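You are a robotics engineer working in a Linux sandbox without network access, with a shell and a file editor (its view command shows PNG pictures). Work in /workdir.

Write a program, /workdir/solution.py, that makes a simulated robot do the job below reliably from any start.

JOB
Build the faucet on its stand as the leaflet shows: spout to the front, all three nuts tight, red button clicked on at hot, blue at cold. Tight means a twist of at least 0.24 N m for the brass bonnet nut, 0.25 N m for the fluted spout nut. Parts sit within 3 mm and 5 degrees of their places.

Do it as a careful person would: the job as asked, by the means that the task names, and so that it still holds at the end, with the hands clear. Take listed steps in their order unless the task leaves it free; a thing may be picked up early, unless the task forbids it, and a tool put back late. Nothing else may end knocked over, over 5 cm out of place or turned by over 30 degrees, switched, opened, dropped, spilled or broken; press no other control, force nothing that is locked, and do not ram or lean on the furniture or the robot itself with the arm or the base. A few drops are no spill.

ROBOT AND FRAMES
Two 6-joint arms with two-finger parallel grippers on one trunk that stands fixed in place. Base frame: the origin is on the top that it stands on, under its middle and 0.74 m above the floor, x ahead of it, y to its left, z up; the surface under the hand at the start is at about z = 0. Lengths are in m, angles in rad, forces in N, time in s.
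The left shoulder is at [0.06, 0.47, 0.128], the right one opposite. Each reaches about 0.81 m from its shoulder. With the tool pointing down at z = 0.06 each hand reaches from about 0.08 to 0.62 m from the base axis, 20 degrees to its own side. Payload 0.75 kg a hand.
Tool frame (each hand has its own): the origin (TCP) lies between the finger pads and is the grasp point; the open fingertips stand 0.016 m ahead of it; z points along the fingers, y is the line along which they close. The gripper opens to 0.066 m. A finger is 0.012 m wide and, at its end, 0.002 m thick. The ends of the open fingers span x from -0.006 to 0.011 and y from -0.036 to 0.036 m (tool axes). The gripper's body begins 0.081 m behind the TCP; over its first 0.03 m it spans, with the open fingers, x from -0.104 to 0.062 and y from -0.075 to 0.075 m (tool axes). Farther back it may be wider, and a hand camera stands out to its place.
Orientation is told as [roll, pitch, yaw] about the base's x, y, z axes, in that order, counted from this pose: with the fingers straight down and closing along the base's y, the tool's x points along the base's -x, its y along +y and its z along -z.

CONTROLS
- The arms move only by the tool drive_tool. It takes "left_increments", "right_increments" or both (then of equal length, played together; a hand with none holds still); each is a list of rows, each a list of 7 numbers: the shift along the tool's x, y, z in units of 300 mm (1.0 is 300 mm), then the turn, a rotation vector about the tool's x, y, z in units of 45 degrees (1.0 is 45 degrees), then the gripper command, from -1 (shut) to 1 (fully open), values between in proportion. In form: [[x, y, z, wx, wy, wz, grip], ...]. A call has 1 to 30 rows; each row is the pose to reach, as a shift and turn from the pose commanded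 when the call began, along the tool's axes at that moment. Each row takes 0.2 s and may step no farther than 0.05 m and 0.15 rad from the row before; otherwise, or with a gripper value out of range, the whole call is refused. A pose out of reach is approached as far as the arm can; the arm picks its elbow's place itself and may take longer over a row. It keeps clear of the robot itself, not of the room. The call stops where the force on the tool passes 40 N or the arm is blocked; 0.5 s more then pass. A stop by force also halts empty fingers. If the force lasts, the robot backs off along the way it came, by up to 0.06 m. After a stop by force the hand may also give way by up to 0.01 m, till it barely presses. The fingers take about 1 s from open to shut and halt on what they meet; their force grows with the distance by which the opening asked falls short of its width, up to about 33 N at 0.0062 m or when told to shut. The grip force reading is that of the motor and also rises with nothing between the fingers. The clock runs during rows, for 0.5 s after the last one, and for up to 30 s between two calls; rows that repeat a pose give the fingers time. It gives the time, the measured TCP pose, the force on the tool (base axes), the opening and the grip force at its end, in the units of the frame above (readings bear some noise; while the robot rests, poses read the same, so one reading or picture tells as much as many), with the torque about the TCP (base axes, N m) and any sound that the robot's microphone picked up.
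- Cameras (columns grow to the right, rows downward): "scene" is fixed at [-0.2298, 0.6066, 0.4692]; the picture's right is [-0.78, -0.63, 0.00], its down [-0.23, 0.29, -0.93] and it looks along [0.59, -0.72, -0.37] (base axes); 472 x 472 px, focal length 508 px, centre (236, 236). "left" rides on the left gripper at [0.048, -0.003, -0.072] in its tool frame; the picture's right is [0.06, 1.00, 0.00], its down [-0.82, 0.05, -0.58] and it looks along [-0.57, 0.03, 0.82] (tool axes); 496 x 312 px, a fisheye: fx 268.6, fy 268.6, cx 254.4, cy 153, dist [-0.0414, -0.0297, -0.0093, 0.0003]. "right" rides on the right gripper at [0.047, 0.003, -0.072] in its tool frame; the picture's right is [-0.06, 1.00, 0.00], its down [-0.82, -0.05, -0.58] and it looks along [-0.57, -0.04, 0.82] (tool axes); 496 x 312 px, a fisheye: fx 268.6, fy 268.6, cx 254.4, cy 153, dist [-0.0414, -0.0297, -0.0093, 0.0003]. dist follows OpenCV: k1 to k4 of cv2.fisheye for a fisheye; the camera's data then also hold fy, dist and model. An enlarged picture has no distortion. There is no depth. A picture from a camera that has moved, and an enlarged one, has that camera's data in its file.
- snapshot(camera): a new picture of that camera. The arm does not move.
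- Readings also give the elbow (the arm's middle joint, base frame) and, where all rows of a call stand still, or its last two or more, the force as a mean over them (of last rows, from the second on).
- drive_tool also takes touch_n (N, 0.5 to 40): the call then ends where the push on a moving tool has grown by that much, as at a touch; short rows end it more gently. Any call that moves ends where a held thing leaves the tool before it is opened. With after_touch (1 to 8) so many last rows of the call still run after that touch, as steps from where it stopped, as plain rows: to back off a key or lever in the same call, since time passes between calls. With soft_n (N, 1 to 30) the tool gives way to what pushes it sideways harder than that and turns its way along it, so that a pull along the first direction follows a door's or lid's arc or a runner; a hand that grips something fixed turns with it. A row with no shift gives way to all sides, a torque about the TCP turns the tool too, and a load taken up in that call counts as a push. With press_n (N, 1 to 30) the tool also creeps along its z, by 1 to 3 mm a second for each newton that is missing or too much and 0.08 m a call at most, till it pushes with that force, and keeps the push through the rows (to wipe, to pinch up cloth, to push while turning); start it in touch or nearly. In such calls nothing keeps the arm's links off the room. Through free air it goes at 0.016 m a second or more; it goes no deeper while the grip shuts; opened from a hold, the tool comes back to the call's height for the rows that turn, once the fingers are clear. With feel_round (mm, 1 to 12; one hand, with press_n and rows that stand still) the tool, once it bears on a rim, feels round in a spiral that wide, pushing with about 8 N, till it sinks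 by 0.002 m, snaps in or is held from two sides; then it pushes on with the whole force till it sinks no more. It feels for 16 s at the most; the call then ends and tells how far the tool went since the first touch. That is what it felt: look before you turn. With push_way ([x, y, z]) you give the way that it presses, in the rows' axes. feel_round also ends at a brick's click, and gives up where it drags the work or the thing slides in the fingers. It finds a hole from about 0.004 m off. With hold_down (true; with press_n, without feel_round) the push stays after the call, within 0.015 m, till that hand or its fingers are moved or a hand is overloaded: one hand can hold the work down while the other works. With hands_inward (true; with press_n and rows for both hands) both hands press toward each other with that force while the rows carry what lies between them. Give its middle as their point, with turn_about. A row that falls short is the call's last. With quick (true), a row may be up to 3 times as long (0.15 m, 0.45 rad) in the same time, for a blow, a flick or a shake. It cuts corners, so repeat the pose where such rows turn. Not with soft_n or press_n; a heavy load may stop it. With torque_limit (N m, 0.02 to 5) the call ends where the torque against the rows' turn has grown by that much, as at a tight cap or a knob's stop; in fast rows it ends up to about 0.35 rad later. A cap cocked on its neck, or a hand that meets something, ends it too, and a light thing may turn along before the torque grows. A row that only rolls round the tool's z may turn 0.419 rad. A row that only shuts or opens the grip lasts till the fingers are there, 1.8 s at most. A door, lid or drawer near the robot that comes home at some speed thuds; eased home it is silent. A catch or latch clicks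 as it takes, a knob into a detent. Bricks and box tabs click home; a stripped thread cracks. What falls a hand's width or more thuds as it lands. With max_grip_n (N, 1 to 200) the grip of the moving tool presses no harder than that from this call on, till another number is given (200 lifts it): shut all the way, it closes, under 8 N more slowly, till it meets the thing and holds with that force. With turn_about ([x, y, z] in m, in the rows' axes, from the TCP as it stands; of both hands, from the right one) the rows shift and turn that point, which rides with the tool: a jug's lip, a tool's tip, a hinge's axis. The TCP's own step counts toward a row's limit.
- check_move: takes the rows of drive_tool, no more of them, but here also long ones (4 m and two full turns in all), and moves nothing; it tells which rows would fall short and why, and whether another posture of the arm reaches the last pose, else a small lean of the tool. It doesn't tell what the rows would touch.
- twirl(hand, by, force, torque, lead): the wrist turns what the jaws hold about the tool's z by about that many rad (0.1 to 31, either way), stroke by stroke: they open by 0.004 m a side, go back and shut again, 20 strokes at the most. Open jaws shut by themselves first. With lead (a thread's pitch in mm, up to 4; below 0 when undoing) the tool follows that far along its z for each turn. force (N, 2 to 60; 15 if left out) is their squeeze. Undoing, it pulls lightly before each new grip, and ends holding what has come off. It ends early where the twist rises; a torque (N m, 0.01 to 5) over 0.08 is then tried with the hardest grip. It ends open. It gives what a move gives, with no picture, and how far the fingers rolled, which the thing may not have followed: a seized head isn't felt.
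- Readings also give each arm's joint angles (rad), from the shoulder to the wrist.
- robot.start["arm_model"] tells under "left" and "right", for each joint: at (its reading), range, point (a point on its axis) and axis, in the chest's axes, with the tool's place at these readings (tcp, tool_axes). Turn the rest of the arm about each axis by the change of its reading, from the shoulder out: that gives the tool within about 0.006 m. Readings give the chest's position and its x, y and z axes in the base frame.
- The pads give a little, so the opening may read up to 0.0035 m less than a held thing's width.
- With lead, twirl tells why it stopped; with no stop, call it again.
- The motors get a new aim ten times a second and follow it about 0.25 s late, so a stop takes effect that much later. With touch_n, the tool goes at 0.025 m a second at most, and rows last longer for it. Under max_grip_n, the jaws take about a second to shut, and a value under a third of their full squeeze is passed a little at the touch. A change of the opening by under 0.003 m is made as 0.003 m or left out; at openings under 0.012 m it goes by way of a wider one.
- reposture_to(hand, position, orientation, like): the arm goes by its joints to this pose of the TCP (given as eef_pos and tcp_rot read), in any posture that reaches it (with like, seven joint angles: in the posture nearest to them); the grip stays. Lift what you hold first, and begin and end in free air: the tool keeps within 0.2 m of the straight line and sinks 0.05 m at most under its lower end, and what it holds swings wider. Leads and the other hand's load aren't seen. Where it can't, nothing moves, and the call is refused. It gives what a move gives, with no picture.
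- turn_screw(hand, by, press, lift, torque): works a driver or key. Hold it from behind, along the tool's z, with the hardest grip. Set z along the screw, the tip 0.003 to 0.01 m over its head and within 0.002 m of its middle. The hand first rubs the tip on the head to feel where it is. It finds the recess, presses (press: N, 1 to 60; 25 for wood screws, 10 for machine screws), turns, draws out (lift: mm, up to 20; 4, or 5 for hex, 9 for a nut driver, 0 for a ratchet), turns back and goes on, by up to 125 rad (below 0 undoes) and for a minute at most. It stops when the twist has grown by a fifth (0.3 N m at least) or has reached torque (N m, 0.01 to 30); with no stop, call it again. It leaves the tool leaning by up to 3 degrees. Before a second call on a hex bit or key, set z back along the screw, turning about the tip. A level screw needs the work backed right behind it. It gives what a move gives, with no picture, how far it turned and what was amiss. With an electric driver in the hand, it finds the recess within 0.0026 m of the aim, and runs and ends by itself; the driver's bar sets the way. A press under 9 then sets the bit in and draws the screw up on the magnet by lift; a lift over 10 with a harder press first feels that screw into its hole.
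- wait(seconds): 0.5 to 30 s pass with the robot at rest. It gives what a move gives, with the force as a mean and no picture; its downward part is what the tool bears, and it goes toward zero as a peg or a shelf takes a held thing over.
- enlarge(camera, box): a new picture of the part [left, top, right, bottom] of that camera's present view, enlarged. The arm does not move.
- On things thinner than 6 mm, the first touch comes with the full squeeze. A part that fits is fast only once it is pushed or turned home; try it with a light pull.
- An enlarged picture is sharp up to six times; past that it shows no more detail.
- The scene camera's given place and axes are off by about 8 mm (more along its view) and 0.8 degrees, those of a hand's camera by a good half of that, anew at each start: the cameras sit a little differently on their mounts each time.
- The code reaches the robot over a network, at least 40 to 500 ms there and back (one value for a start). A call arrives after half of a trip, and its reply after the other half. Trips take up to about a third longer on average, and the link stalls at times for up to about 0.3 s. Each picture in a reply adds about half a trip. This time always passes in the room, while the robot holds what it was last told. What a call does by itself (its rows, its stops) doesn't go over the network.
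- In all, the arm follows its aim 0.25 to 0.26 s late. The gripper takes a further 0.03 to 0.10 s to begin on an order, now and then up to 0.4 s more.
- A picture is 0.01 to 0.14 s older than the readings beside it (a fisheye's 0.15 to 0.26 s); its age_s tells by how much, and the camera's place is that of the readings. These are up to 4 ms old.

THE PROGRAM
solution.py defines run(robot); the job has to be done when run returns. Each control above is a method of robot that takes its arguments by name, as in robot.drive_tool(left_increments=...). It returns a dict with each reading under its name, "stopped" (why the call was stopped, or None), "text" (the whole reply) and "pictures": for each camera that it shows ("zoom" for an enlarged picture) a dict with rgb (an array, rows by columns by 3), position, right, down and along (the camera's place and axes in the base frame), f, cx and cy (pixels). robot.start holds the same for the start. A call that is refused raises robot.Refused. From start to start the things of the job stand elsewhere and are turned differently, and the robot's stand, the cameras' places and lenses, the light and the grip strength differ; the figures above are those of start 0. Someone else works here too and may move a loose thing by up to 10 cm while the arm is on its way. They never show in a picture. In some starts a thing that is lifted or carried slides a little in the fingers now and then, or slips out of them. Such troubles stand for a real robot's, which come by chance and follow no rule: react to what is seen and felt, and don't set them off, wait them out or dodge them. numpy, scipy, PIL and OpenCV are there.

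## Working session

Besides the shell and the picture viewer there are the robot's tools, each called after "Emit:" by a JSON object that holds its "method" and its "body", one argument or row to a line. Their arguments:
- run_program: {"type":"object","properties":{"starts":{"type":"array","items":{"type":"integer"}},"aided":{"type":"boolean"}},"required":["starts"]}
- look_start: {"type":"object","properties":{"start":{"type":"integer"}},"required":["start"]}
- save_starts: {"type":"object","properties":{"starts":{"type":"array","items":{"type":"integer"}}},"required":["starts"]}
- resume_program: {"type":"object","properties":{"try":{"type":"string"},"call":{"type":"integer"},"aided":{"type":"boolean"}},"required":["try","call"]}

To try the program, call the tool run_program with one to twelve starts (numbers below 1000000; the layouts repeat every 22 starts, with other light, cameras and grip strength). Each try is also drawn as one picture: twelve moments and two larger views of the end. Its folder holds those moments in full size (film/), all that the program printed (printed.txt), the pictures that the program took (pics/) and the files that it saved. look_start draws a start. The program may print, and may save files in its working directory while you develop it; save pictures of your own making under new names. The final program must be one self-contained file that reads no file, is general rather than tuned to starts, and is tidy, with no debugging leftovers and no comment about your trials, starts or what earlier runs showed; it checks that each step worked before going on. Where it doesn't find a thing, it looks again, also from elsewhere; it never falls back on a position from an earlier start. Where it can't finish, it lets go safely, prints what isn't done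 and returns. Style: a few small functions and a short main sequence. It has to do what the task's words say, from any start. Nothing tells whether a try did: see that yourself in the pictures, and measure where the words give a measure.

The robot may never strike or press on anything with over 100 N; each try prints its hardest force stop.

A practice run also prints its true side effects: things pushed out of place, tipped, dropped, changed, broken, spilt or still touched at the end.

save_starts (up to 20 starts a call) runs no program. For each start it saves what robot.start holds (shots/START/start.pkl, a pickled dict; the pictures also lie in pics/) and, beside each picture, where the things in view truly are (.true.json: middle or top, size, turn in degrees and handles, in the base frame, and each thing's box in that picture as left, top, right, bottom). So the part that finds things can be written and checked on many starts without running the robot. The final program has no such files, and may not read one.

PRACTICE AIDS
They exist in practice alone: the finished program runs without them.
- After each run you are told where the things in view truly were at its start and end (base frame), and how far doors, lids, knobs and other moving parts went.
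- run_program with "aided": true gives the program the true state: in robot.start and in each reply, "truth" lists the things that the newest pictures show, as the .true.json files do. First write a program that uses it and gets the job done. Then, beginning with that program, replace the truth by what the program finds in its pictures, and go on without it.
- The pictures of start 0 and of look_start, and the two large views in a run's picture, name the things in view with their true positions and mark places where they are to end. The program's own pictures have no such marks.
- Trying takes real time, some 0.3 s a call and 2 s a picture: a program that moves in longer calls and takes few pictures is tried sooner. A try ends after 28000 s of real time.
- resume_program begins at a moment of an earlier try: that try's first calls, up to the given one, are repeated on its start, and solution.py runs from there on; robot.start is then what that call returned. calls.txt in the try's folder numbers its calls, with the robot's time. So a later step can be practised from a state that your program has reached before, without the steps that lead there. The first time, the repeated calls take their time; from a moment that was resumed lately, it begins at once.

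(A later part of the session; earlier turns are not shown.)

```bash
cd /workdir && wc -l src/*.py dev.py && cat src/a_geometry.py src/b_shapes.py
```

```text
  276 src/a_geometry.py
  130 src/b_shapes.py
  273 src/c_hand.py
   97 src/d_parts.py
  146 src/e_scene.py
  198 src/f_bench.py
  229 src/g_skills.py
  127 src/h_steps.py
  106 dev.py
 1582 total
"""Builds the faucet on its stand with two arms, guided by the hand cameras and by touch."""
from dataclasses import dataclass, replace
from functools import lru_cache

import cv2
import numpy as np
from scipy.ndimage import gaussian_filter1d
from scipy.optimize import linprog
from scipy.spatial.transform import Rotation

cv2.setNumThreads(1)
MM, DEGREE = 0.001, np.pi / 180
BACK, LEFT, UP = np.eye(3)


class Trouble(Exception):
    """A step did not work out."""


# ---------------------------------------------------------------- poses

def turn(vector):
    return cv2.Rodrigues(np.asarray(vector, float))[0]


def pose(position=(0, 0, 0), rotation=np.eye(3)):
    matrix = np.eye(4)
    matrix[:3, :3], matrix[:3, 3] = rotation, position
    return matrix


def nudged(matrix, step):
    """The pose shifted by step[:3] and turned by step[3:] about its own origin."""
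    return pose(matrix[:3, 3] + step[:3], turn(step[3:]) @ matrix[:3, :3])


def gap(a, b):
    """The step that nudges pose a into pose b."""
    return np.r_[b[:3, 3] - a[:3, 3], Rotation.from_matrix(b[:3, :3] @ a[:3, :3].T).as_rotvec()]


def raised(matrix, height):
    return pose(matrix[:3, 3] + height * UP, matrix[:3, :3])


def placed(matrix, points):
    return points @ matrix[:3, :3].T + matrix[:3, 3]


def pointing(yaw, lean=0.0):
    """Tool axes with the camera facing along yaw and the fingers leaning out that way."""
    return turn(yaw * UP) @ turn([0, -lean, 0]) @ np.diag([-1.0, 1.0, -1.0])


def upright(x, y, z, yaw=0.0):
    return pose((x, y, z), turn(yaw * UP))


def bearing(vector):
    return np.arctan2(vector[1], vector[0])


def wrapped(angle, period=2 * np.pi):
    return (angle + period / 2) % period - period / 2


def tilt(matrix):
    """The angle between a pose's z axis and the vertical."""
    return np.arccos(np.clip(matrix[2, 2], -1, 1))


def lattice(reach, step, *axes):
    """Shifts along the axes, up to reach either way."""
    ticks = np.arange(-round(reach / step), round(reach / step) + 1) * step
    return np.stack(np.meshgrid(*[ticks] * len(axes)), -1).reshape(-1, len(axes)) @ np.array(axes, float)


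def invert(matrix):
    return pose(-matrix[:3, 3] @ matrix[:3, :3], matrix[:3, :3].T)


def spread(*deviations):
    """A covariance from standard deviations."""
    return np.diag(np.hstack(deviations) ** 2.0)


def unit(vectors):
    return vectors / (np.linalg.norm(vectors, axis=-1, keepdims=True) + 1e-12)


def slopes(function, size, step=1e-5):
    """Value and Jacobian of a vector function at zero."""
    value = function(np.zeros(size))
    return value, np.stack([(function(e * step) - value) / step for e in np.eye(size)], -1)


# ---------------------------------------------------------------- pictures

def camera_pose(picture):
    axes = np.array([picture['right'], picture['down'], picture['along']]).T
    return pose(picture['position'], Rotation.from_matrix(axes).as_matrix())


class View:
    """An undistorted picture with its camera's pose in the kit's frame."""

    def __init__(self, picture, camera, fingers=()):
        self.rgb = picture['rgb'].astype(np.float32)
        self.f, self.centre = picture['f'], np.array([picture['cx'], picture['cy']]) - 0.5
        self.camera, self.grains = camera, {}
        self.clear = np.zeros(self.rgb.shape[:2], np.uint8)
        self.clear[3:-3, 3:-3] = 1
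        for corners in fingers:
            hull = cv2.convexHull(self.pixels(corners, np.eye(4)).round().astype(np.int32))
            cv2.fillConvexPoly(self.clear, hull, 0)

    @property
    def eye(self):
        return self.camera[:3, 3]

    def pixels(self, points, camera=None):
        camera = self.camera if camera is None else camera
        local = (points - camera[:3, 3]) @ camera[:3, :3]
        return np.clip(self.centre + self.f * local[..., :2] / np.maximum(local[..., 2:], 1e-4), -2e4, 2e4)

    def colours(self, pixels):
        return cv2.remap(self.rgb, pixels.astype(np.float32), None, cv2.INTER_LINEAR, borderMode=cv2.BORDER_REPLICATE)

    def shows(self, pixels):
        x, y = np.clip(pixels.round().astype(int), 0, np.array(self.clear.shape[::-1]) - 1).T
        return self.clear[y, x].T > 0

    def trace(self, points, along, camera=None):
        """An outline's pixels and its normals there."""
        at = self.pixels(points, camera)
        run = unit(self.pixels(points + 1e-5 * along, camera) - at)
        return at, run[..., ::-1] * [-1, 1]

    def grain(self, blur):
        """How clearly an edge runs through each pixel, as a vector at twice its normal's angle."""
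        if blur not in self.grains:
            smooth = cv2.GaussianBlur(self.rgb, None, 0.7)
            dx, dy = (cv2.Sobel(smooth, -1, *order, scale=1 / 8) for order in ((1, 0), (0, 1)))
            grain = np.dstack([(dx * dx - dy * dy).sum(2), 2 * (dx * dy).sum(2)]) * self.clear[..., None]
            grain /= (dx * dx + dy * dy).sum(2, keepdims=True) + 40
            self.grains[blur] = np.dstack([cv2.GaussianBlur(grain, None, blur), self.clear])
        return self.grains[blur]

    def agreement(self, points, along, shifts, slack):
        """For each shift of an outline: how much of it runs along edges (within about slack), and how much is in view."""
        middle, axes = shifts.mean(0), self.camera[:3, :3]
        _, normal = self.trace(points + middle, along)
        a, b = (shifts @ axes).astype(np.float32), ((points - self.eye) @ axes).astype(np.float32)
        scale = np.float32(self.f) / np.maximum(a[:, 2:] + b[:, 2], np.float32(MM))
        x, y = ((a[:, k:k + 1] + b[:, k]) * scale + np.float32(self.centre[k]) for k in (0, 1))
        blur = max(0.6, round(2 * slack * float(np.median(scale[0]))) / 2)
        weights = np.zeros((len(points), 3, 2), np.float32)
        weights[:, 0, 0], weights[:, 1, 0], weights[:, 2, 1] = normal[:, 0] ** 2 - normal[:, 1] ** 2, 2 * normal.prod(1), 1
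        grain = cv2.remap(self.grain(blur), x, y, cv2.INTER_LINEAR)
        return (grain.reshape(len(shifts), -1) @ weights.reshape(-1, 2)).T / len(points)

    def edges(self, at, normal, tint, reach):
        """How far along each normal the strongest edge lies, and its strength.

        An outline runs anticlockwise round what it bounds; tint weighs the colours so that this is
        the brighter side, or is zero where any change of colour will do.
        """
        offsets = np.arange(-np.ceil(reach.max()) - 2, np.ceil(reach.max()) + 2.1, 0.5)
        across = at[:, None] + offsets[:, None] * normal[:, None]
        change = -2 * gaussian_filter1d(self.colours(across), 1.6, axis=1, order=1)
        score = np.where(tint.any(1)[:, None], (change * tint[:, None]).sum(2), np.linalg.norm(change, axis=2))
        peaks = (score >= np.roll(score, 1, 1)) & (score > np.roll(score, -1, 1)) & (abs(offsets) <= reach[:, None])
        merit = np.where(peaks & self.shows(across), score * np.exp(-(offsets / reach[:, None]) ** 2), 0)
        best, rows = np.clip(merit.argmax(1), 1, len(offsets) - 2), np.arange(len(at))
        before, peak, after = (score[rows, best + k] for k in (-1, 0, 1))
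        offset = offsets[best] + np.clip(0.25 * (before - after) / np.minimum(before - 2 * peak + after, -1e-6), -0.5, 0.5)
        return offset, np.where(merit[rows, best] > 0, peak, 0)


def fit(view, outline, camera_at, doubt, step=None, farthest=45):
    """Lays an outline onto the view's edges.

    camera_at(step) is the camera's pose in the outline's frame, and doubt the covariance of step.
    Gives the step, the information that the edges hold about it, and the share of them that fit.
    """
    prior, step = np.linalg.inv(doubt), np.zeros(len(doubt)) if step is None else step
    for narrowing in (1, 1, 0.6, 0.35, 0.2, 0.1, 0.05, 0):
        camera = camera_at(step)
        lines = outline(camera[:3, 3])
        seen = view.shows(view.pixels(lines[0], camera))
        if seen.sum() < 15:
            return 0 * step, 0 * doubt, 0.0
        points, along, tint = (column[seen] for column in lines)
        at, normal = view.trace(points, along, camera)
        _, jacobian = slopes(lambda more: (view.pixels(points, camera_at(step + more)) * normal).sum(1), len(step))
        reach = 2 + np.minimum(3 * np.sqrt(((jacobian @ doubt) * jacobian).sum(1)), farthest) * narrowing
        offset, strength = view.edges(at, normal, tint, reach)
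        more = 0 * step
        for _ in range(8):
            trust = 3 * (strength > 7) / (1 + (3 * (jacobian @ more - offset) / reach) ** 2) ** 2
            information = (jacobian.T * trust) @ jacobian
            more = np.linalg.solve(information + prior, (jacobian.T * trust) @ offset - prior @ step)
        step = step + more
    return step, information, np.mean((strength > 7) & (abs(offset) < 0.8))


def segments(corners, spacing):
    """Points and direction along each stretch of a broken line."""
    for a, b in zip(corners, corners[1:]):
        count = int(np.linalg.norm(b - a) / spacing) + 1
        yield a + (np.arange(count)[:, None] + 0.5) / count * (b - a), unit(b - a)


def joined(lines):
    """Points, directions and tints of several lines as one outline."""
    return [np.vstack([np.broadcast_to(line[k], line[0].shape) for line in lines]).astype(float) for k in range(3)]


# ---------------------------------------------------------------- the board and the stand
# The kit's frame: origin on the bench under the middle of the stand, x to the back, y toward HOT.

BOARD_TOP, STAND_TOP = 12 * MM, 42.5 * MM
BOARD = np.array([-87.4, 177.3, -350, 350]) * MM
STAND = np.array([-55.05, 55.05, -150.1, 150.1]) * MM
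HOT, MIDDLE, COLD = 101.6 * MM, 0.0, -101.6 * MM
STAND_BEVEL = 2.5 * MM
LABELS = ((np.array([-51.7, -33.3, 76.5, 126.8]) * MM, STAND_TOP, (1, -1, 0)),
          (np.array([-51.7, -33.3, -126.8, -76.5]) * MM, STAND_TOP, (-1, 0, 1)),
          (np.array([-87.3, -63.5, -325.5, -205.2]) * MM, BOARD_TOP, (-0.3, 0.3, 1)))


def sides(rectangle, height):
    """Points, direction and outward normal of each side of a level rectangle."""
    x0, x1, y0, y1 = rectangle
    corners = np.c_[[x0, x1, x1, x0, x0], [y0, y0, y1, y1, y0], [height] * 5]
    return [(points, along, np.cross(along, UP)) for points, along in segments(corners, 4 * MM)]


def kit_outline(eye):
    """The edges of board, stand and labels as seen from the eye: points, directions and tints."""
    lines = []
    for points, along, out in sides(BOARD, BOARD_TOP):
        lines.append((points * [1, 1, (eye - points[0]) @ out < 0], along, (1, 0, -1)))
    for points, along, out in sides(STAND, STAND_TOP):
        beyond, above = (eye - points[0]) @ out, eye[2] - STAND_TOP
        if beyond < 0:
            lines.append((points + STAND_BEVEL * (unit(out * above - UP * beyond) - out - UP), along, (-1, 0, 1)))
    lines += [(points, along, tint) for rectangle, height, tint in LABELS for points, along, _ in sides(rectangle, height)]
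    return joined(lines)


def overhead(view, xs, ys, height):
    """The picture laid out on a level plane, and where it shows that plane."""
    pixels = view.pixels(np.stack(np.broadcast_arrays(xs[:, None], ys[None], height), -1))
    return view.colours(pixels), view.shows(pixels)


def find_kit(view):
    """The kit's rough pose in the frame of the view's camera pose, by the look of the stand; or None."""
    cell = 4 * MM
    xs, ys = np.arange(0, 0.7, cell), np.arange(-0.5, 0.5, cell)
    rgb, shown = overhead(view, xs, ys, STAND_TOP)
    chroma = np.dstack([rgb[..., 0] - rgb[..., 2], rgb[..., 0] - rgb[..., 1]]) / (rgb.sum(2, keepdims=True) + 30)
    chroma = (chroma * shown[..., None]).astype(np.float32)
    grid = np.stack(np.meshgrid(*[np.arange(-45, 46) * cell] * 2, indexing='ij'), -1)
    best = (0.45, None)
    for yaw in np.radians(np.arange(-180, 180, 4)):
        x, y = (grid @ turn(yaw * UP)[:2, :2]).transpose(2, 0, 1)
        pattern = np.zeros((*x.shape, 2), np.float32)
        for (x0, x1, y0, y1), colour in ((BOARD * 2, (-0.15, -0.08)), (BOARD, (0.2, 0.08)), (STAND, (0, 0)),
                                         (LABELS[0][0], (0.3, 0.3)), (LABELS[1][0], (-0.3, -0.1))):
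            pattern[(x0 < x) & (x < x1) & (y0 < y) & (y < y1)] = colour
        _, score, _, (column, row) = cv2.minMaxLoc(cv2.matchTemplate(chroma, pattern, cv2.TM_CCOEFF_NORMED))
        if score > best[0]:
            best = (score, pose((xs[row + 45], ys[column + 45], 0), turn(yaw * UP)))
    return best[1]


# ---------------------------------------------------------------- the parts' shapes

def circle(radius, height, count=6):
    angles = np.arange(count) * 2 * np.pi / count
    return np.c_[radius * np.cos(angles), radius * np.sin(angles), np.full(count, height)]


class Solid:
    """A solid of revolution. Its profile (r, z in mm) runs outward, up, and back in; frame places its axis.

    Smooth corners of the profile show only against the background, plain ones not at all.
    """

    def __init__(self, *profile, frame=np.eye(4), smooth=(), plain=()):
        self.profile, self.frame, self.smooth, self.plain = np.array(profile) * MM, frame, smooth, plain
        self.normals = unit(np.roll(self.profile, -1, 0) - self.profile)[:, ::-1] * [1, -1]
        self.section = np.zeros((400, 200), np.uint8)
        cv2.fillPoly(self.section, [(np.array(profile) * 4).round().astype(np.int32) + [0, 1]], 1)
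        self.section[:, 1:] = cv2.erode(self.section, np.ones((3, 3), np.uint8))[:, 1:]

    def holds(self, points):
        x, y, z = np.moveaxis(placed(invert(self.frame), points) * (4 / MM), -1, 0)
        return self.section[np.clip(z + 1.5, 0, 399).astype(int), np.minimum(np.hypot(x, y) + 0.5, 199).astype(int)] > 0

    def skin(self):
        """Points all over its surface."""
        profile = np.vstack([self.profile, *(points for points, _ in segments(self.profile, 3 * MM))])
        return placed(self.frame, np.vstack([circle(r, z, int(r / (0.4 * MM)) + 1) for r, z in profile]))

    def lines(self, eye, spacing):
        """Its rims and flanks as seen from the eye."""
        eye = placed(invert(self.frame), eye)
        distance, lines = max(np.hypot(*eye[:2]), MM), []
        for k, (r, z) in enumerate(self.profile):
            if r == 0 or k in self.plain:
                continue
            out = circle(1, 0, int(2 * np.pi * r / spacing))
            before, after = (nr * (out @ eye - r) + nz * (eye[2] - z) > 0 for nr, nz in self.normals[[k - 1, k]])
            out = out[(before != after) | (before & (k not in self.smooth))]
            lines.append((out * r + z * UP, np.cross(UP, out)))
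            (nr, nz), (r1, z1) = self.normals[k], self.profile[(k + 1) % len(self.profile)]
            cosine = (r - nz * (eye[2] - z) / nr) / distance if nr > 0.05 else 1
            for angle in (bearing(eye) + sign * np.arccos(cosine) for sign in (1, -1) if abs(cosine) < 1):
                out = np.array([np.cos(angle), np.sin(angle), 0])
                lines += segments([out * r + z * UP, out * r1 + z1 * UP], spacing)
        return [(placed(self.frame, points), along @ self.frame[:3, :3].T, 0) for points, along in lines]


class Shape:
    """Solids, broken lines and unseen bulk (mm), with the origin in the middle of the part's foot."""

    def __init__(self, *solids, wires=(), bulk=()):
        self.solids, self.wires = solids, [np.array(wire) * MM for wire in wires]
        self.cloud = np.vstack([*(solid.skin() for solid in solids), *self.wires, np.reshape(bulk, (-1, 3)) * MM])
        self.size = np.linalg.norm(self.cloud, axis=1).max()
        self.round = len(solids) == 1 and not wires

    def outline(self, eye, spacing=1.2 * MM):
        lines = [(points, along, 0) for wire in self.wires for points, along in segments(wire, spacing)]
        lines = joined(lines + [line for solid in self.solids for line in solid.lines(eye, spacing)])
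        rays = lines[0][:, None] + unit(eye - lines[0])[:, None] * np.geomspace(0.7 * MM, 60 * MM, 24)[:, None]
        hidden = np.any([solid.holds(rays).any(1) for solid in self.solids], 0)
        return [column[~hidden] for column in lines]


def match(view, shape, place, shifts, turns, slack=0.5 * MM):
    """The shape's pose that suits the view best, within the shifts and turns from place, and how clearly it shows there."""
    def clarity(at, shifts):
        points, along, _ = shape.outline(placed(invert(at), view.eye))
        agreeing, seen = view.agreement(placed(at, points), along @ at[:3, :3].T, shifts, slack)
        return agreeing / np.maximum(seen, 0.3)

    scores = np.array([clarity(nudged(place, np.r_[0, 0, 0, vector]), shifts) - 0.05 * np.linalg.norm(vector) for vector in turns])
    scores -= 0.06 * np.linalg.norm(shifts, axis=1) / abs(shifts).max()
    best_turn, best_shift = np.unravel_index(scores.argmax(), scores.shape)
    place = nudged(place, np.r_[shifts[best_shift], turns[best_turn]])
    pixels = view.f * slack / np.linalg.norm(place[:3, 3] - view.eye)
    doubt = spread([0.01 * MM] * 3, [0.02 if shape.size > 0.1 else 1e-4] * 3)
    doubt[:3, :3] += shifts.T @ shifts / len(shifts)
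    doubt[3:, 3:] += turns.T @ turns / len(turns)
    step, _, _ = fit(view, shape.outline, lambda more: invert(nudged(place, more)) @ view.camera, doubt, farthest=2 * pixels + 1)
    place = nudged(place, step)
    return place, clarity(place, np.zeros((1, 3)))[0]


@lru_cache(None)
def rough_outline(shape, direction):
    return shape.outline(0.25 * unit(np.array(direction)), 2.2 * MM)[:2]


def hexagon(flats, height):
    return circle(flats / np.sqrt(3), height)[np.arange(7) % 6]


def arm_of_cross(k):
    frame = pose(11 * MM * UP, turn(k * np.pi / 2 * UP) @ turn([0, np.pi / 2, 0]))
    return Solid((0, 9), (4, 10), (3.5, 19), (6, 25), (6, 28), (3.5, 31), (0, 31), frame=frame, smooth=range(7))


def rod(start, end, radius):
    """A round rod between two points (x, z)."""
    run = np.subtract(end, start)
    frame = pose(np.insert(start, 1, 0) * MM, turn([0, np.arctan2(*run), 0]))
    return Solid((0, 0), (radius, 0), (radius, np.hypot(*run)), (0, np.hypot(*run)), frame=frame, smooth=[1], plain=[2])


def hole_of_plate(y):
    return Solid((13.7, 11.5), (20, 11.5), (20, 14), (13.7, 14), frame=pose((0, y, 0)), plain=(0, 1, 2))


PLATE = Shape(*map(hole_of_plate, (HOT, MIDDLE, COLD)),
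              bulk=[(x, y, z) for x in range(-28, 29, 2) for y in range(-130, 131, 2) for z in (0, 14) if np.hypot(x, max(abs(y) - 102, 0)) <= 28])
SIDE_POST = Shape(Solid((0, 0), (13, 0), (13, 28.5), (12, 31.5), (9.7, 31.5), (9.7, 2), (0, 2), smooth=[2]))
MIDDLE_POST = Shape(Solid((0, 0), (13, 0), (13, 73.7), (12, 76.7), (7.4, 76.7), (7.4, 52), (0, 52), smooth=[2]))
STEM = Shape(Solid((0, 0), (4, 0), (4, 17), (3, 20), (0, 20), smooth=[2], plain=[1]))
CARTRIDGE = Shape(Solid((0, 0), (9, 0), (9, 23), (12, 23), (12, 27), (4, 27), (4, 67), (3, 70), (0, 70), smooth=[6]))
GASKET = Shape(Solid((4.6, 0), (12.5, 0), (12.5, 2.5), (4.6, 2.5)))
BONNET = Shape(Solid((13, 0), (16, 0), (16, 20), (14.4, 22), (4.7, 22), (4.7, 18.5), (13, 18.5), plain=(0, 1, 2, 3, 6)),
               wires=[hexagon(32, 0), hexagon(32, 20), hexagon(29.2, 22), *zip(hexagon(32, 0)[1:], hexagon(32, 20)[1:])])
DOME = Shape(Solid((0, 0), (26.3, 0), (26.3, 2), (24.2, 4), (23.8, 24), (22.7, 30), (19.5, 34.2), (15, 36.5), (4.9, 38), (4.9, 30), (0, 30),
                   smooth=(4, 5, 6, 7), plain=[9]))
HANDLE = Shape(Solid((4.3, 0), (10.5, 0), (10.5, 18), (8.8, 20), (4.3, 20)), *map(arm_of_cross, range(4)))
RING = Shape(Solid((13.5, 0), (19.5, 0), (19.5, 3.3), (18.8, 4), (13.5, 4), smooth=[2]))
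DIVERTER = Shape(Solid((0, 0), (6.5, 0), (6.5, 9), (4, 9), (4, 18), (6.5, 18), (6.5, 35), (5.5, 36), (0, 36), smooth=[6]))
CAP = Shape(Solid((0, 0), (19.1, 0), (19.1, 20), (17.9, 23.3), (11, 28), (0, 29), smooth=(2, 4)))
BUTTON = Shape(Solid((0, 0), (10.4, 0), (10.4, 9.2), (9.8, 11.6), (0, 13.8), smooth=[2]))
HUB = Solid((13.7, 0), (20, 0), (20, 40), (18, 42), (13.7, 42), plain=[0])
SPOUT = Shape(HUB, rod((19, 20), (48, 22), 7.8), rod((48, 22), (132, 62), 7.8), rod((132, 62), (150, 61), 7.8), rod((160, 28), (160, 46), 10))
```

```bash
cd /workdir && cat src/c_hand.py src/d_parts.py
```

```text
# ---------------------------------------------------------------- the arms

JOINTS = [0, 1, 3, 4, 5, 6]
OPEN = 66 * MM
WRIST, REACH = 0.2, 0.596
STIFFNESS = np.array([200, 200, 320, 90, 70, 14.0])
PLAY = np.array([3, 17, 6.8, 2.5, 3, 3.3]) / 1000
# One finger, from its pad's face outward (tool axes): as two convex pieces, and the edge of its tip.
FINGER = np.array([[[-3.8, -0.4, 16.8], [7.6, -0.4, 16.8], [-3.8, 2.8, 16.8], [7.6, 2.8, 16.8],
                    [-11, -0.4, -25], [19, -0.4, -25], [-11, 22, -25], [19, 22, -25]],
                   [[-11, 2, -20], [19, 2, -20], [-11, 22, -20], [19, 22, -20],
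                    [-14, 2, -58], [19, 2, -58], [-14, 50, -50], [19, 50, -45]]]) * MM
FINGERTIP = np.array([[7, 0, 16.3], [-3.2, 0, 16.3], [-6.7, 0, -5]]) * MM


@lru_cache(None)
def gripper(opening):
    """Points on the fingers, the gripper's body and the camera, in the tool's frame; the fingertips come first."""
    fingers = [(x, sign * (opening / MM / 2 + y), 16.5 - back) for back in range(0, 97, 6) for sign in (1, -1)
               for x in np.linspace(max(-4 - 0.17 * back, -14), min(8 + 0.27 * back, 19), 5)
               for y in np.linspace(0, min(2.8 + 0.46 * back, 42), 3)]
    body = [(x, y, z) for x in np.linspace(-104, 62, 15) for y in np.linspace(-75, 75, 13) for z in (-81, -115)]
    camera = [(x, y, z) for x in (32, 45, 58, 70) for y in (-22, -7, 7, 22) for z in (-60, -85)]
    return np.array(fingers + body + camera) * MM


class Chain:
    """An arm's kinematics as the motors tell them, in the base frame."""

    def __init__(self, start, side):
        model, chest = start['arm_model'][side], pose(start['chest position'], np.array(start['chest axes']).T)
        self.zero, self.range = np.array(model['at'])[JOINTS], np.array(model['range'])[JOINTS]
        self.points = placed(chest, np.array(model['point'])[JOINTS])
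        self.axes = unit(np.array(model['axis'])[JOINTS] @ chest[:3, :3].T)
        self.tool = chest @ pose(model['tcp'], Rotation.from_matrix(np.array(model['tool_axes']).T).as_matrix())

    def forward(self, angles):
        """The tool's pose and the Jacobian."""
        moved, points, axes = np.eye(4), [], []
        for point, axis, angle in zip(self.points, self.axes, angles - self.zero):
            points.append(placed(moved, point))
            axes.append(moved[:3, :3] @ axis)
            rotation = turn(axis * angle)
            moved = moved @ pose(point - rotation @ point, rotation)
        tool = moved @ self.tool
        return tool, np.vstack([np.cross(axes, tool[:3, 3] - np.array(points)).T, np.transpose(axes)])

    def inverse(self, goal, angles, forward=None):
        """Joint angles for a pose, or None where it is out of reach."""
        for _ in range(40):
            tool, jacobian = (forward or self.forward)(angles)
            miss = gap(tool, goal)
            if abs(miss).max() < 2e-5:
                return angles if abs(angles[5]) < self.range[5, 1] else None
            step = np.linalg.solve(jacobian.T @ jacobian + 1e-6 * np.eye(6), jacobian.T @ miss)
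            angles = angles + step * min(1, 0.4 / abs(step).max())
            angles = np.r_[np.clip(angles[:5], *self.range[:5].T), wrapped(angles[5])]
        return None


class Hand:
    """An arm with its gripper and camera. It works in the kit's frame and learns its own errors.

    The errors are: joint offsets (0-5), sag (6-7), the camera's mount (8-13), the base's place (14-17)
    and a rest (18-23) that holds only near where it was seen.
    """

    REST = np.array([0.7, 0.7, 0.7, 2, 2, 1.5]) * MM

    def __init__(self, robot, side):
        self.robot, self.side, self.chain = robot, side, Chain(robot.start, side)
        self.outward = 1 if side == 'left' else -1
        self.seat = self.mount = invert(self.chain.tool) @ camera_pose(robot.start['pictures'][side])
        self.lens = robot.start['pictures'][side]
        self.kit = np.eye(4)
        self.errors = np.zeros(24)
        self.doubt = spread(0.03, 0.015, 0.015, 0.05, 0.02, 0.05, 0.03, 0.03, [0.004] * 3, [0.006] * 3,
                            0.03, 0.03, 0.002, 0.08, self.REST)
        self.angles = self.order = self.chain.zero
        self.bias, self.lessons = np.zeros(6), 0
        self.opening, self.load, self.grip, self.snaps = OPEN, None, None, 0
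        self.note(robot.start)

    # ---- where the hand is

    def camera(self, errors=None, angles=None):
        errors, angles = self.errors if errors is None else errors, self.angles if angles is None else angles
        forearm = 0.3 * np.cos(angles[1] + angles[2] - 1.37)
        sag = np.array([0, errors[6] * (0.306 * np.sin(angles[1] + 0.196) + forearm - 0.45), errors[7] * (forearm - 0.3), 0, 0, 0])
        tool = pose(errors[14:17], turn(errors[17] * UP)) @ invert(self.kit) @ self.chain.forward(angles + errors[:6] + sag)[0]
        return nudged(tool, errors[18:]) @ nudged(self.mount, errors[8:14])

    def true_forward(self, angles):
        axes = turn(self.errors[17] * UP) @ self.kit[:3, :3].T
        return self.camera(angles=angles) @ invert(self.seat), np.kron(np.eye(2), axes) @ self.chain.forward(angles)[1]

    @property
    def tool(self):
        return self.true_forward(self.angles)[0]

    def angles_for(self, goal, near=None):
        return self.chain.inverse(goal, self.angles if near is None else near, self.true_forward)

    @property
    def shoulder(self):
        return placed(pose(self.errors[14:17], turn(self.errors[17] * UP)) @ invert(self.kit), self.chain.points[1])

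    def arm(self, tool):
        """From the shoulder to the wrist, for a pose of the tool."""
        return placed(tool, -WRIST * UP) - self.shoulder

    def within_reach(self, tool):
        """The pose, drawn in toward the shoulder if need be."""
        arm = self.arm(tool)
        excess = np.hypot(*arm[:2]) - np.sqrt(REACH ** 2 - arm[2] ** 2)
        return pose(tool[:3, 3] - max(excess, 0) * unit(arm * [1, 1, 0]), tool[:3, :3])

    def above(self, goal):
        return self.tool[2, 3] - goal[2, 3]

    def note(self, reply):
        """Takes in the readings of a reply."""
        self.reply, side = reply, self.side
        self.width, self.force = reply[side + '_width'], np.array(reply[side + '_wrist_force'])
        self.twist = reply[side + '_moment'][2]
        rotation = Rotation.from_euler('xyz', reply[side + '_tcp_rot']).as_matrix() @ pointing(0)
        self.arrive(pose(reply[side + '_eef_pos'], rotation), np.array(reply[side + '_joint angles'])[JOINTS])

    def arrive(self, tool, near):
        """Follows the hand to a read pose; the farther it went, the less of the local rest holds."""
        angles = self.chain.inverse(tool, near)
        angles = near if angles is None else angles
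        keep = np.ones(24)
        keep[18:] = np.exp(-np.linalg.norm((angles - self.angles) * [1, 1, 0.6, 1, 0.6, 0.3]) / 0.6)
        self.errors = self.errors * keep
        self.doubt = self.doubt * np.outer(keep, keep) + np.diag(np.r_[np.zeros(18), self.REST ** 2] * (1 - keep ** 2))
        self.angles = angles

    # ---- seeing

    def fingers(self):
        """The fingers' pieces in the camera's frame."""
        to_camera = invert(self.seat)
        return [placed(to_camera, (piece + [0, self.width / 2, 0]) * [1, sign, 1]) for piece in FINGER for sign in (1, -1)]

    def picture(self, box, hidden=()):
        picture = self.robot.enlarge(camera=self.side, box=[float(edge) for edge in box])['pictures']['zoom']
        return View(picture, self.camera(), [*self.fingers(), *hidden])

    def close_up(self, points, margin=10 * MM):
        """An enlarged picture of the points, as far as they lie round the fingers."""
        camera, lens = self.camera(), self.lens
        local = (points - camera[:3, 3]) @ camera[:3, :3]
        matrix = np.array([[lens['f'], 0, lens['cx']], [0, lens['fy'], lens['cy']], [0, 0, 1]])
        pixels = cv2.fisheye.projectPoints(local[None], np.zeros(3), np.zeros(3), matrix, np.array(lens['dist']))[0][0]
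        margin *= lens['f'] / np.linalg.norm(local, axis=1).min()
        return self.picture([*np.clip(pixels.min(0) - margin, (100, 0), (370, 270)), *np.clip(pixels.max(0) + margin, (140, 40), (410, 310))])

    def locate(self):
        """Finds where the hand truly is from the kit's edges in a wide picture; returns that, or None if they did not show."""
        view = self.picture([60, 0, 450, 220], [placed(invert(self.seat), self.load.cloud())] if self.load else [])
        _, jacobian = slopes(lambda more: gap(view.camera, self.camera(self.errors + more)), 24)
        for widening in (1, 9, 50):
            rest = spread([0.2 * MM] * 3, [0.001] * 3) * widening
            doubt = jacobian @ self.doubt @ jacobian.T * widening + rest
            step, information, share = fit(view, kit_outline, lambda more: nudged(view.camera, more), doubt)
            if share > 0.4:
                break
        else:
            log('  LOCATE FAILED %.2f' % share, keep(view, 'locate'))  #D
            return None
        if widening > 1 or np.linalg.norm(step[:3]) > 2.5 * MM or share < 0.55: log('   locate', widening, '%.2f' % share, mm(step))  #D
        self.doubt[18:, 18:] += rest
        doubt = jacobian @ self.doubt @ jacobian.T
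        gain = self.doubt @ jacobian.T @ np.linalg.inv(doubt)
        self.doubt = self.doubt - gain @ (doubt - np.linalg.inv(np.linalg.inv(doubt) + information)) @ gain.T
        view.camera = nudged(view.camera, step)
        for _ in range(3):
            self.errors = self.errors + gain @ gap(self.camera(), view.camera)
        return view

    def find_fingertips(self):
        """How well the open fingertips show, and how the camera sits by that."""
        view, guess = self.picture([120, 20, 390, 290]), nudged(self.mount, self.errors[8:14])
        view.clear[3:-3, 3:-3] = 1
        tips = [(FINGERTIP[::sign] + [0, self.width / 2, 0]) * [1, sign, 1] for sign in (1, -1)]
        outline = joined([(points, along, -0.6) for tip in tips for points, along in segments(tip, 0.5 * MM)])
        step, _, share = fit(view, lambda eye: outline, lambda more: nudged(guess, more), spread([2.5 * MM] * 3, 0.001, 0.001, 0.007))
        log('   tips %.2f' % share, mm(step))  #D
        return share, nudged(guess, step)

    # ---- moving

    def send(self, orders, **options):
        """Drives through joint orders; tells whether nothing stopped it."""
        queue, haste = [], 3 if 'quick' in options else 1
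        for before, order in zip([self.order, *orders], orders):
            step = gap(self.chain.forward(before)[0], self.chain.forward(order)[0])
            count = int(max(np.linalg.norm(step[:3]) / 0.044, np.linalg.norm(step[3:]) / 0.145) / haste) + 1
            queue += [before + (order - before) * (k + 1) / count for k in range(count)]
        for first in range(0, len(queue), 30):
            start, batch = invert(self.chain.forward(self.order)[0]), queue[first:first + 30]
            steps = [gap(np.eye(4), start @ self.chain.forward(order)[0]) for order in batch]
            rows = [[*map(float, step / ([0.3] * 3 + [np.pi / 4] * 3)), 2 * self.opening / OPEN - 1] for step in steps]
            self.note(self.robot.drive_tool(**{self.side + '_increments': rows}, **options))
            trace_call(self, batch)  #D
            self.order = batch[-1]
            self.snaps += 'snap' in self.reply['text'] or 'click' in self.reply['text']
            if self.reply['stopped']:
                self.order, self.lessons = self.angles, 0
                return False
        return True

    def lead(self, angles, way=np.zeros(6), press=0):
        """How far the order has to run ahead of joints that turn that way while the hand presses down."""
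        lever = self.chain.forward(angles)[1][2]
        lead = self.bias + way * PLAY - press * lever / STIFFNESS
        lead[1] += (lever[1] + 0.4) * (0.035 - 0.027 * way[1]) - 0.0057
        return lead

    def follow(self, path, press=None, way=np.zeros(6), **options):
        """Goes through joint angles. In free air (no press) it learns from how far it ends off."""
        orders, last = [], self.angles
        for angles in path:
            turning = abs(angles - last) > 5e-4
            way, last = np.where(turning, np.sign(angles - last), way), np.where(turning, angles, last)
            orders.append(np.clip(last + self.lead(last, way, press or 0), *self.chain.range.T))
        done = self.send([(self.order + orders[0]) / 2, *orders, orders[-1]], **options)
        if done and press is None:
            self.lessons += 1
            jacobian, gain = self.chain.forward(last)[1], np.maximum([0.25, 0.25, 0.6, 0.5, 0.5, 0.3], 1 / self.lessons)
            self.bias = self.bias + np.linalg.solve(jacobian, gain * (jacobian @ (last - self.angles)))
        return done

    def path(self, goals, pace):
        """Joint angles along straight lines through the poses."""
        start, path = self.tool, [self.angles]
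        for goal in goals:
            step = gap(start, goal)
            count = int(max(np.linalg.norm(step[:3]) / pace, np.linalg.norm(step[3:]) / 0.11)) + 1
            for k in range(count):
                path.append(self.angles_for(nudged(start, step * (k + 1) / count), path[-1]))
                if path[-1] is None:
                    raise Trouble('a place is out of reach')
            start = goal
        return path[1:]

    def move(self, *goals, pace=30 * MM, press=None):
        if not self.follow(self.path(goals, pace), press):
            raise Trouble(f'the {self.side} hand was stopped: {self.reply["stopped"]}')

    def check_stop(self):
        """A stop by force is no trouble while pressing; any other is."""
        if 'force' not in self.reply['stopped']:
            raise Trouble(f'the {self.side} hand was stopped: {self.reply["stopped"]}')

    def rise(self, height, pace=5 * MM):
        self.move(self.within_reach(raised(self.tool, height)), pace=pace, press=0)

    def jaws(self, opening):
        self.opening = opening
        self.send([self.order])
        self.send([self.order] * 2)

    def holding(self):
        """Whether the fingers are as far apart as their grip on the load should leave them."""
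        return abs(self.width - self.opening) > MM and abs(self.width / MM - self.grip.width) < self.grip.give

    def downward(self):
        """The way that the joints turn when the hand sinks."""
        return np.clip(2 * np.linalg.solve(self.true_forward(self.angles)[1], [0, 0, -1, 0, 0, 0]), -1, 1)


# ---------------------------------------------------------------- the kinds of part
# A colour is a list of ranges of log(R/G), log(B/G) and log(G), in hundredths, against the board's wood.

CHROME = [((-32, 10, -90), (12, 46, 90))]
BRASS = [((-12, -150, -90), (30, -22, 90)), ((-26, 12, 10), (0, 42, 90))]
WHITE = [((-28, 8, 5), (0, 42, 90))]
BLACK = [((-32, -8, -250), (16, 55, -72))]
BRICK = [((34, -6, -85), (72, 26, -15))]
GREEN = [((-110, -35, -100), (-45, 18, 45))]
RED = [((74, 12, -170), (160, 62, -40))]
BLUE = [((-110, 68, -110), (-46, 150, 10))]


@dataclass(frozen=True, eq=False)
class Grip:
    """How the fingers hold a part (mm and degrees, in the part's frame)."""
    low: float
    approach: float
    width: float
    release: float
    shut: float = 0
    give: float = 3
    along: float = 0
    spins: tuple = tuple(range(0, 360, 15))
    pitches: tuple = (0, 4, -4, 8, -8, 12, -12, 17, -17, 22, -22)

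    def tool(self, spin, pitch):
        """The tool's pose, with the fingertips' lower corner at the height low."""
        axes = pointing(spin * DEGREE, pitch * DEGREE)
        height = self.low + 4 * np.cos(pitch * DEGREE) + 5.5 * abs(np.sin(pitch * DEGREE))
        return pose((np.array([self.along, 0, height]) - axes @ [1.9, 0, 12]) * MM, axes)


@dataclass(frozen=True, eq=False)
class Kind:
    """A kind of part: how it looks and may lie about, and how the fingers fit it, press on its face, carry it and turn it."""
    name: str
    shape: Shape
    colour: list
    spots: np.ndarray
    clarity: float
    grip: Grip
    face: Grip
    count: int = 1
    rests: tuple = (np.eye(4),)
    carry: Grip = None
    lever: Grip = None
    falls: tuple = ()
    droop: float = 0


def rests(yaws=(0,), pitch=0, height=0):
    """Poses in which a part may rest on a level top."""
    return tuple(pose(height * MM * UP, turn(yaw * DEGREE * UP) @ turn(pitch * DEGREE * LEFT)) for yaw in yaws)


def face(height, opening):
    """The fingertips set on a part's top, on both sides of what sticks out of it."""
    return Grip(height, opening, 0, opening + 9, pitches=(0, 4, 8, 12))


deck_plate = Kind('deck plate', PLATE, CHROME, np.array([(x, y, 12) for x in (-19, 19) for y in (-110, -40, 40, 110)]), 0.3,
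                  Grip(1.5, 66, 55, 66, spins=(90, 270)), face(14, 31), rests=rests(np.arange(0, 180, 1.5)))
seal_ring = Kind('seal ring', RING, BLACK, circle(16.5, 4, 8), 0.3, Grip(2.3, 13, 20.7, 16, shut=26, pitches=(0, 4, -4)), face(4, 31), 2,
                 rests() + rests(height=8), carry=Grip(-1, 52, 27, 48, give=13))
red_button = Kind('red button', BUTTON, RED, circle(4, 12), 0.35, Grip(3, 33, 19.6, 33), face(13.5, 0))
blue_button = replace(red_button, name='blue button', colour=BLUE)
gasket = Kind('gasket', GASKET, BRICK, circle(8.5, 2.5), 0.3, Grip(-2, 37, 24, 36), face(2.5, 13), 2, rests() + rests(height=8.4))
diverter = Kind('diverter', DIVERTER, GREEN, np.outer([21, 25, 29, 33], UP), 0.15, Grip(24, 27, 11.5, 24), face(36, 0),
                rests=rests() + rests(range(0, 360, 10), 90, 6.5))
cartridge = Kind('cartridge', CARTRIDGE, WHITE, circle(8, 25), 0.25, Grip(28.5, 24, 7, 22), face(27, 13), 2,
                 falls=rests(range(0, 360, 6), 92, 12))
bonnet_nut = Kind('bonnet nut', BONNET, BRASS, circle(10, 22), 0.25, Grip(6, 46, 31, 46, spins=tuple(range(0, 360, 60))), face(22, 14), 2,
                  rests(range(0, 60, 10)))
dome = Kind('dome', DOME, CHROME, circle(13, 36), 0.35, Grip(10, 64, 49, 62), face(37.7, 14), 2)
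between_arms = Grip(5, 30, 23, 30, give=4, spins=(45, 135, 225, 315))
handle = Kind('handle', HANDLE, CHROME, np.r_[circle(26, 14, 4), circle(17, 13, 4)], 0.18, between_arms, face(20, 12), 2,
              rests(range(0, 90, 6)), lever=between_arms)
spout = Kind('spout', SPOUT, CHROME, np.r_[circle(16, 42, 4), [(x, 0, z) for x, z in ((35, 24), (60, 30), (90, 45), (120, 60), (145, 64))]], 0.2,
             Grip(32.5, 54, 39.6, 54, spins=(90, 270), pitches=(0, 4, -4, 8, -8)), face(42, 31),
             rests=sum((rests(range(0, 360, 2), pitch, pitch / 3) for pitch in (3, 7, 11, 15)), ()), droop=11,
             carry=Grip(17, 34, 15, 36, along=55, spins=(0, 180)), lever=Grip(38, 34, 15, 30, along=100, spins=(0, 180)))
spout_nut = Kind('spout nut', CAP, CHROME, circle(9, 27), 0.28, Grip(8, 52, 37, 50), face(29, 0))

# The kinds that are surest to be known come first.
KINDS = (deck_plate, seal_ring, red_button, blue_button, gasket, diverter, cartridge, bonnet_nut, dome, handle, spout, spout_nut)


@dataclass(eq=False)
class Part:
    kind: Kind
    place: np.ndarray

    def cloud(self):
        return placed(self.place, self.kind.shape.cloud)
```

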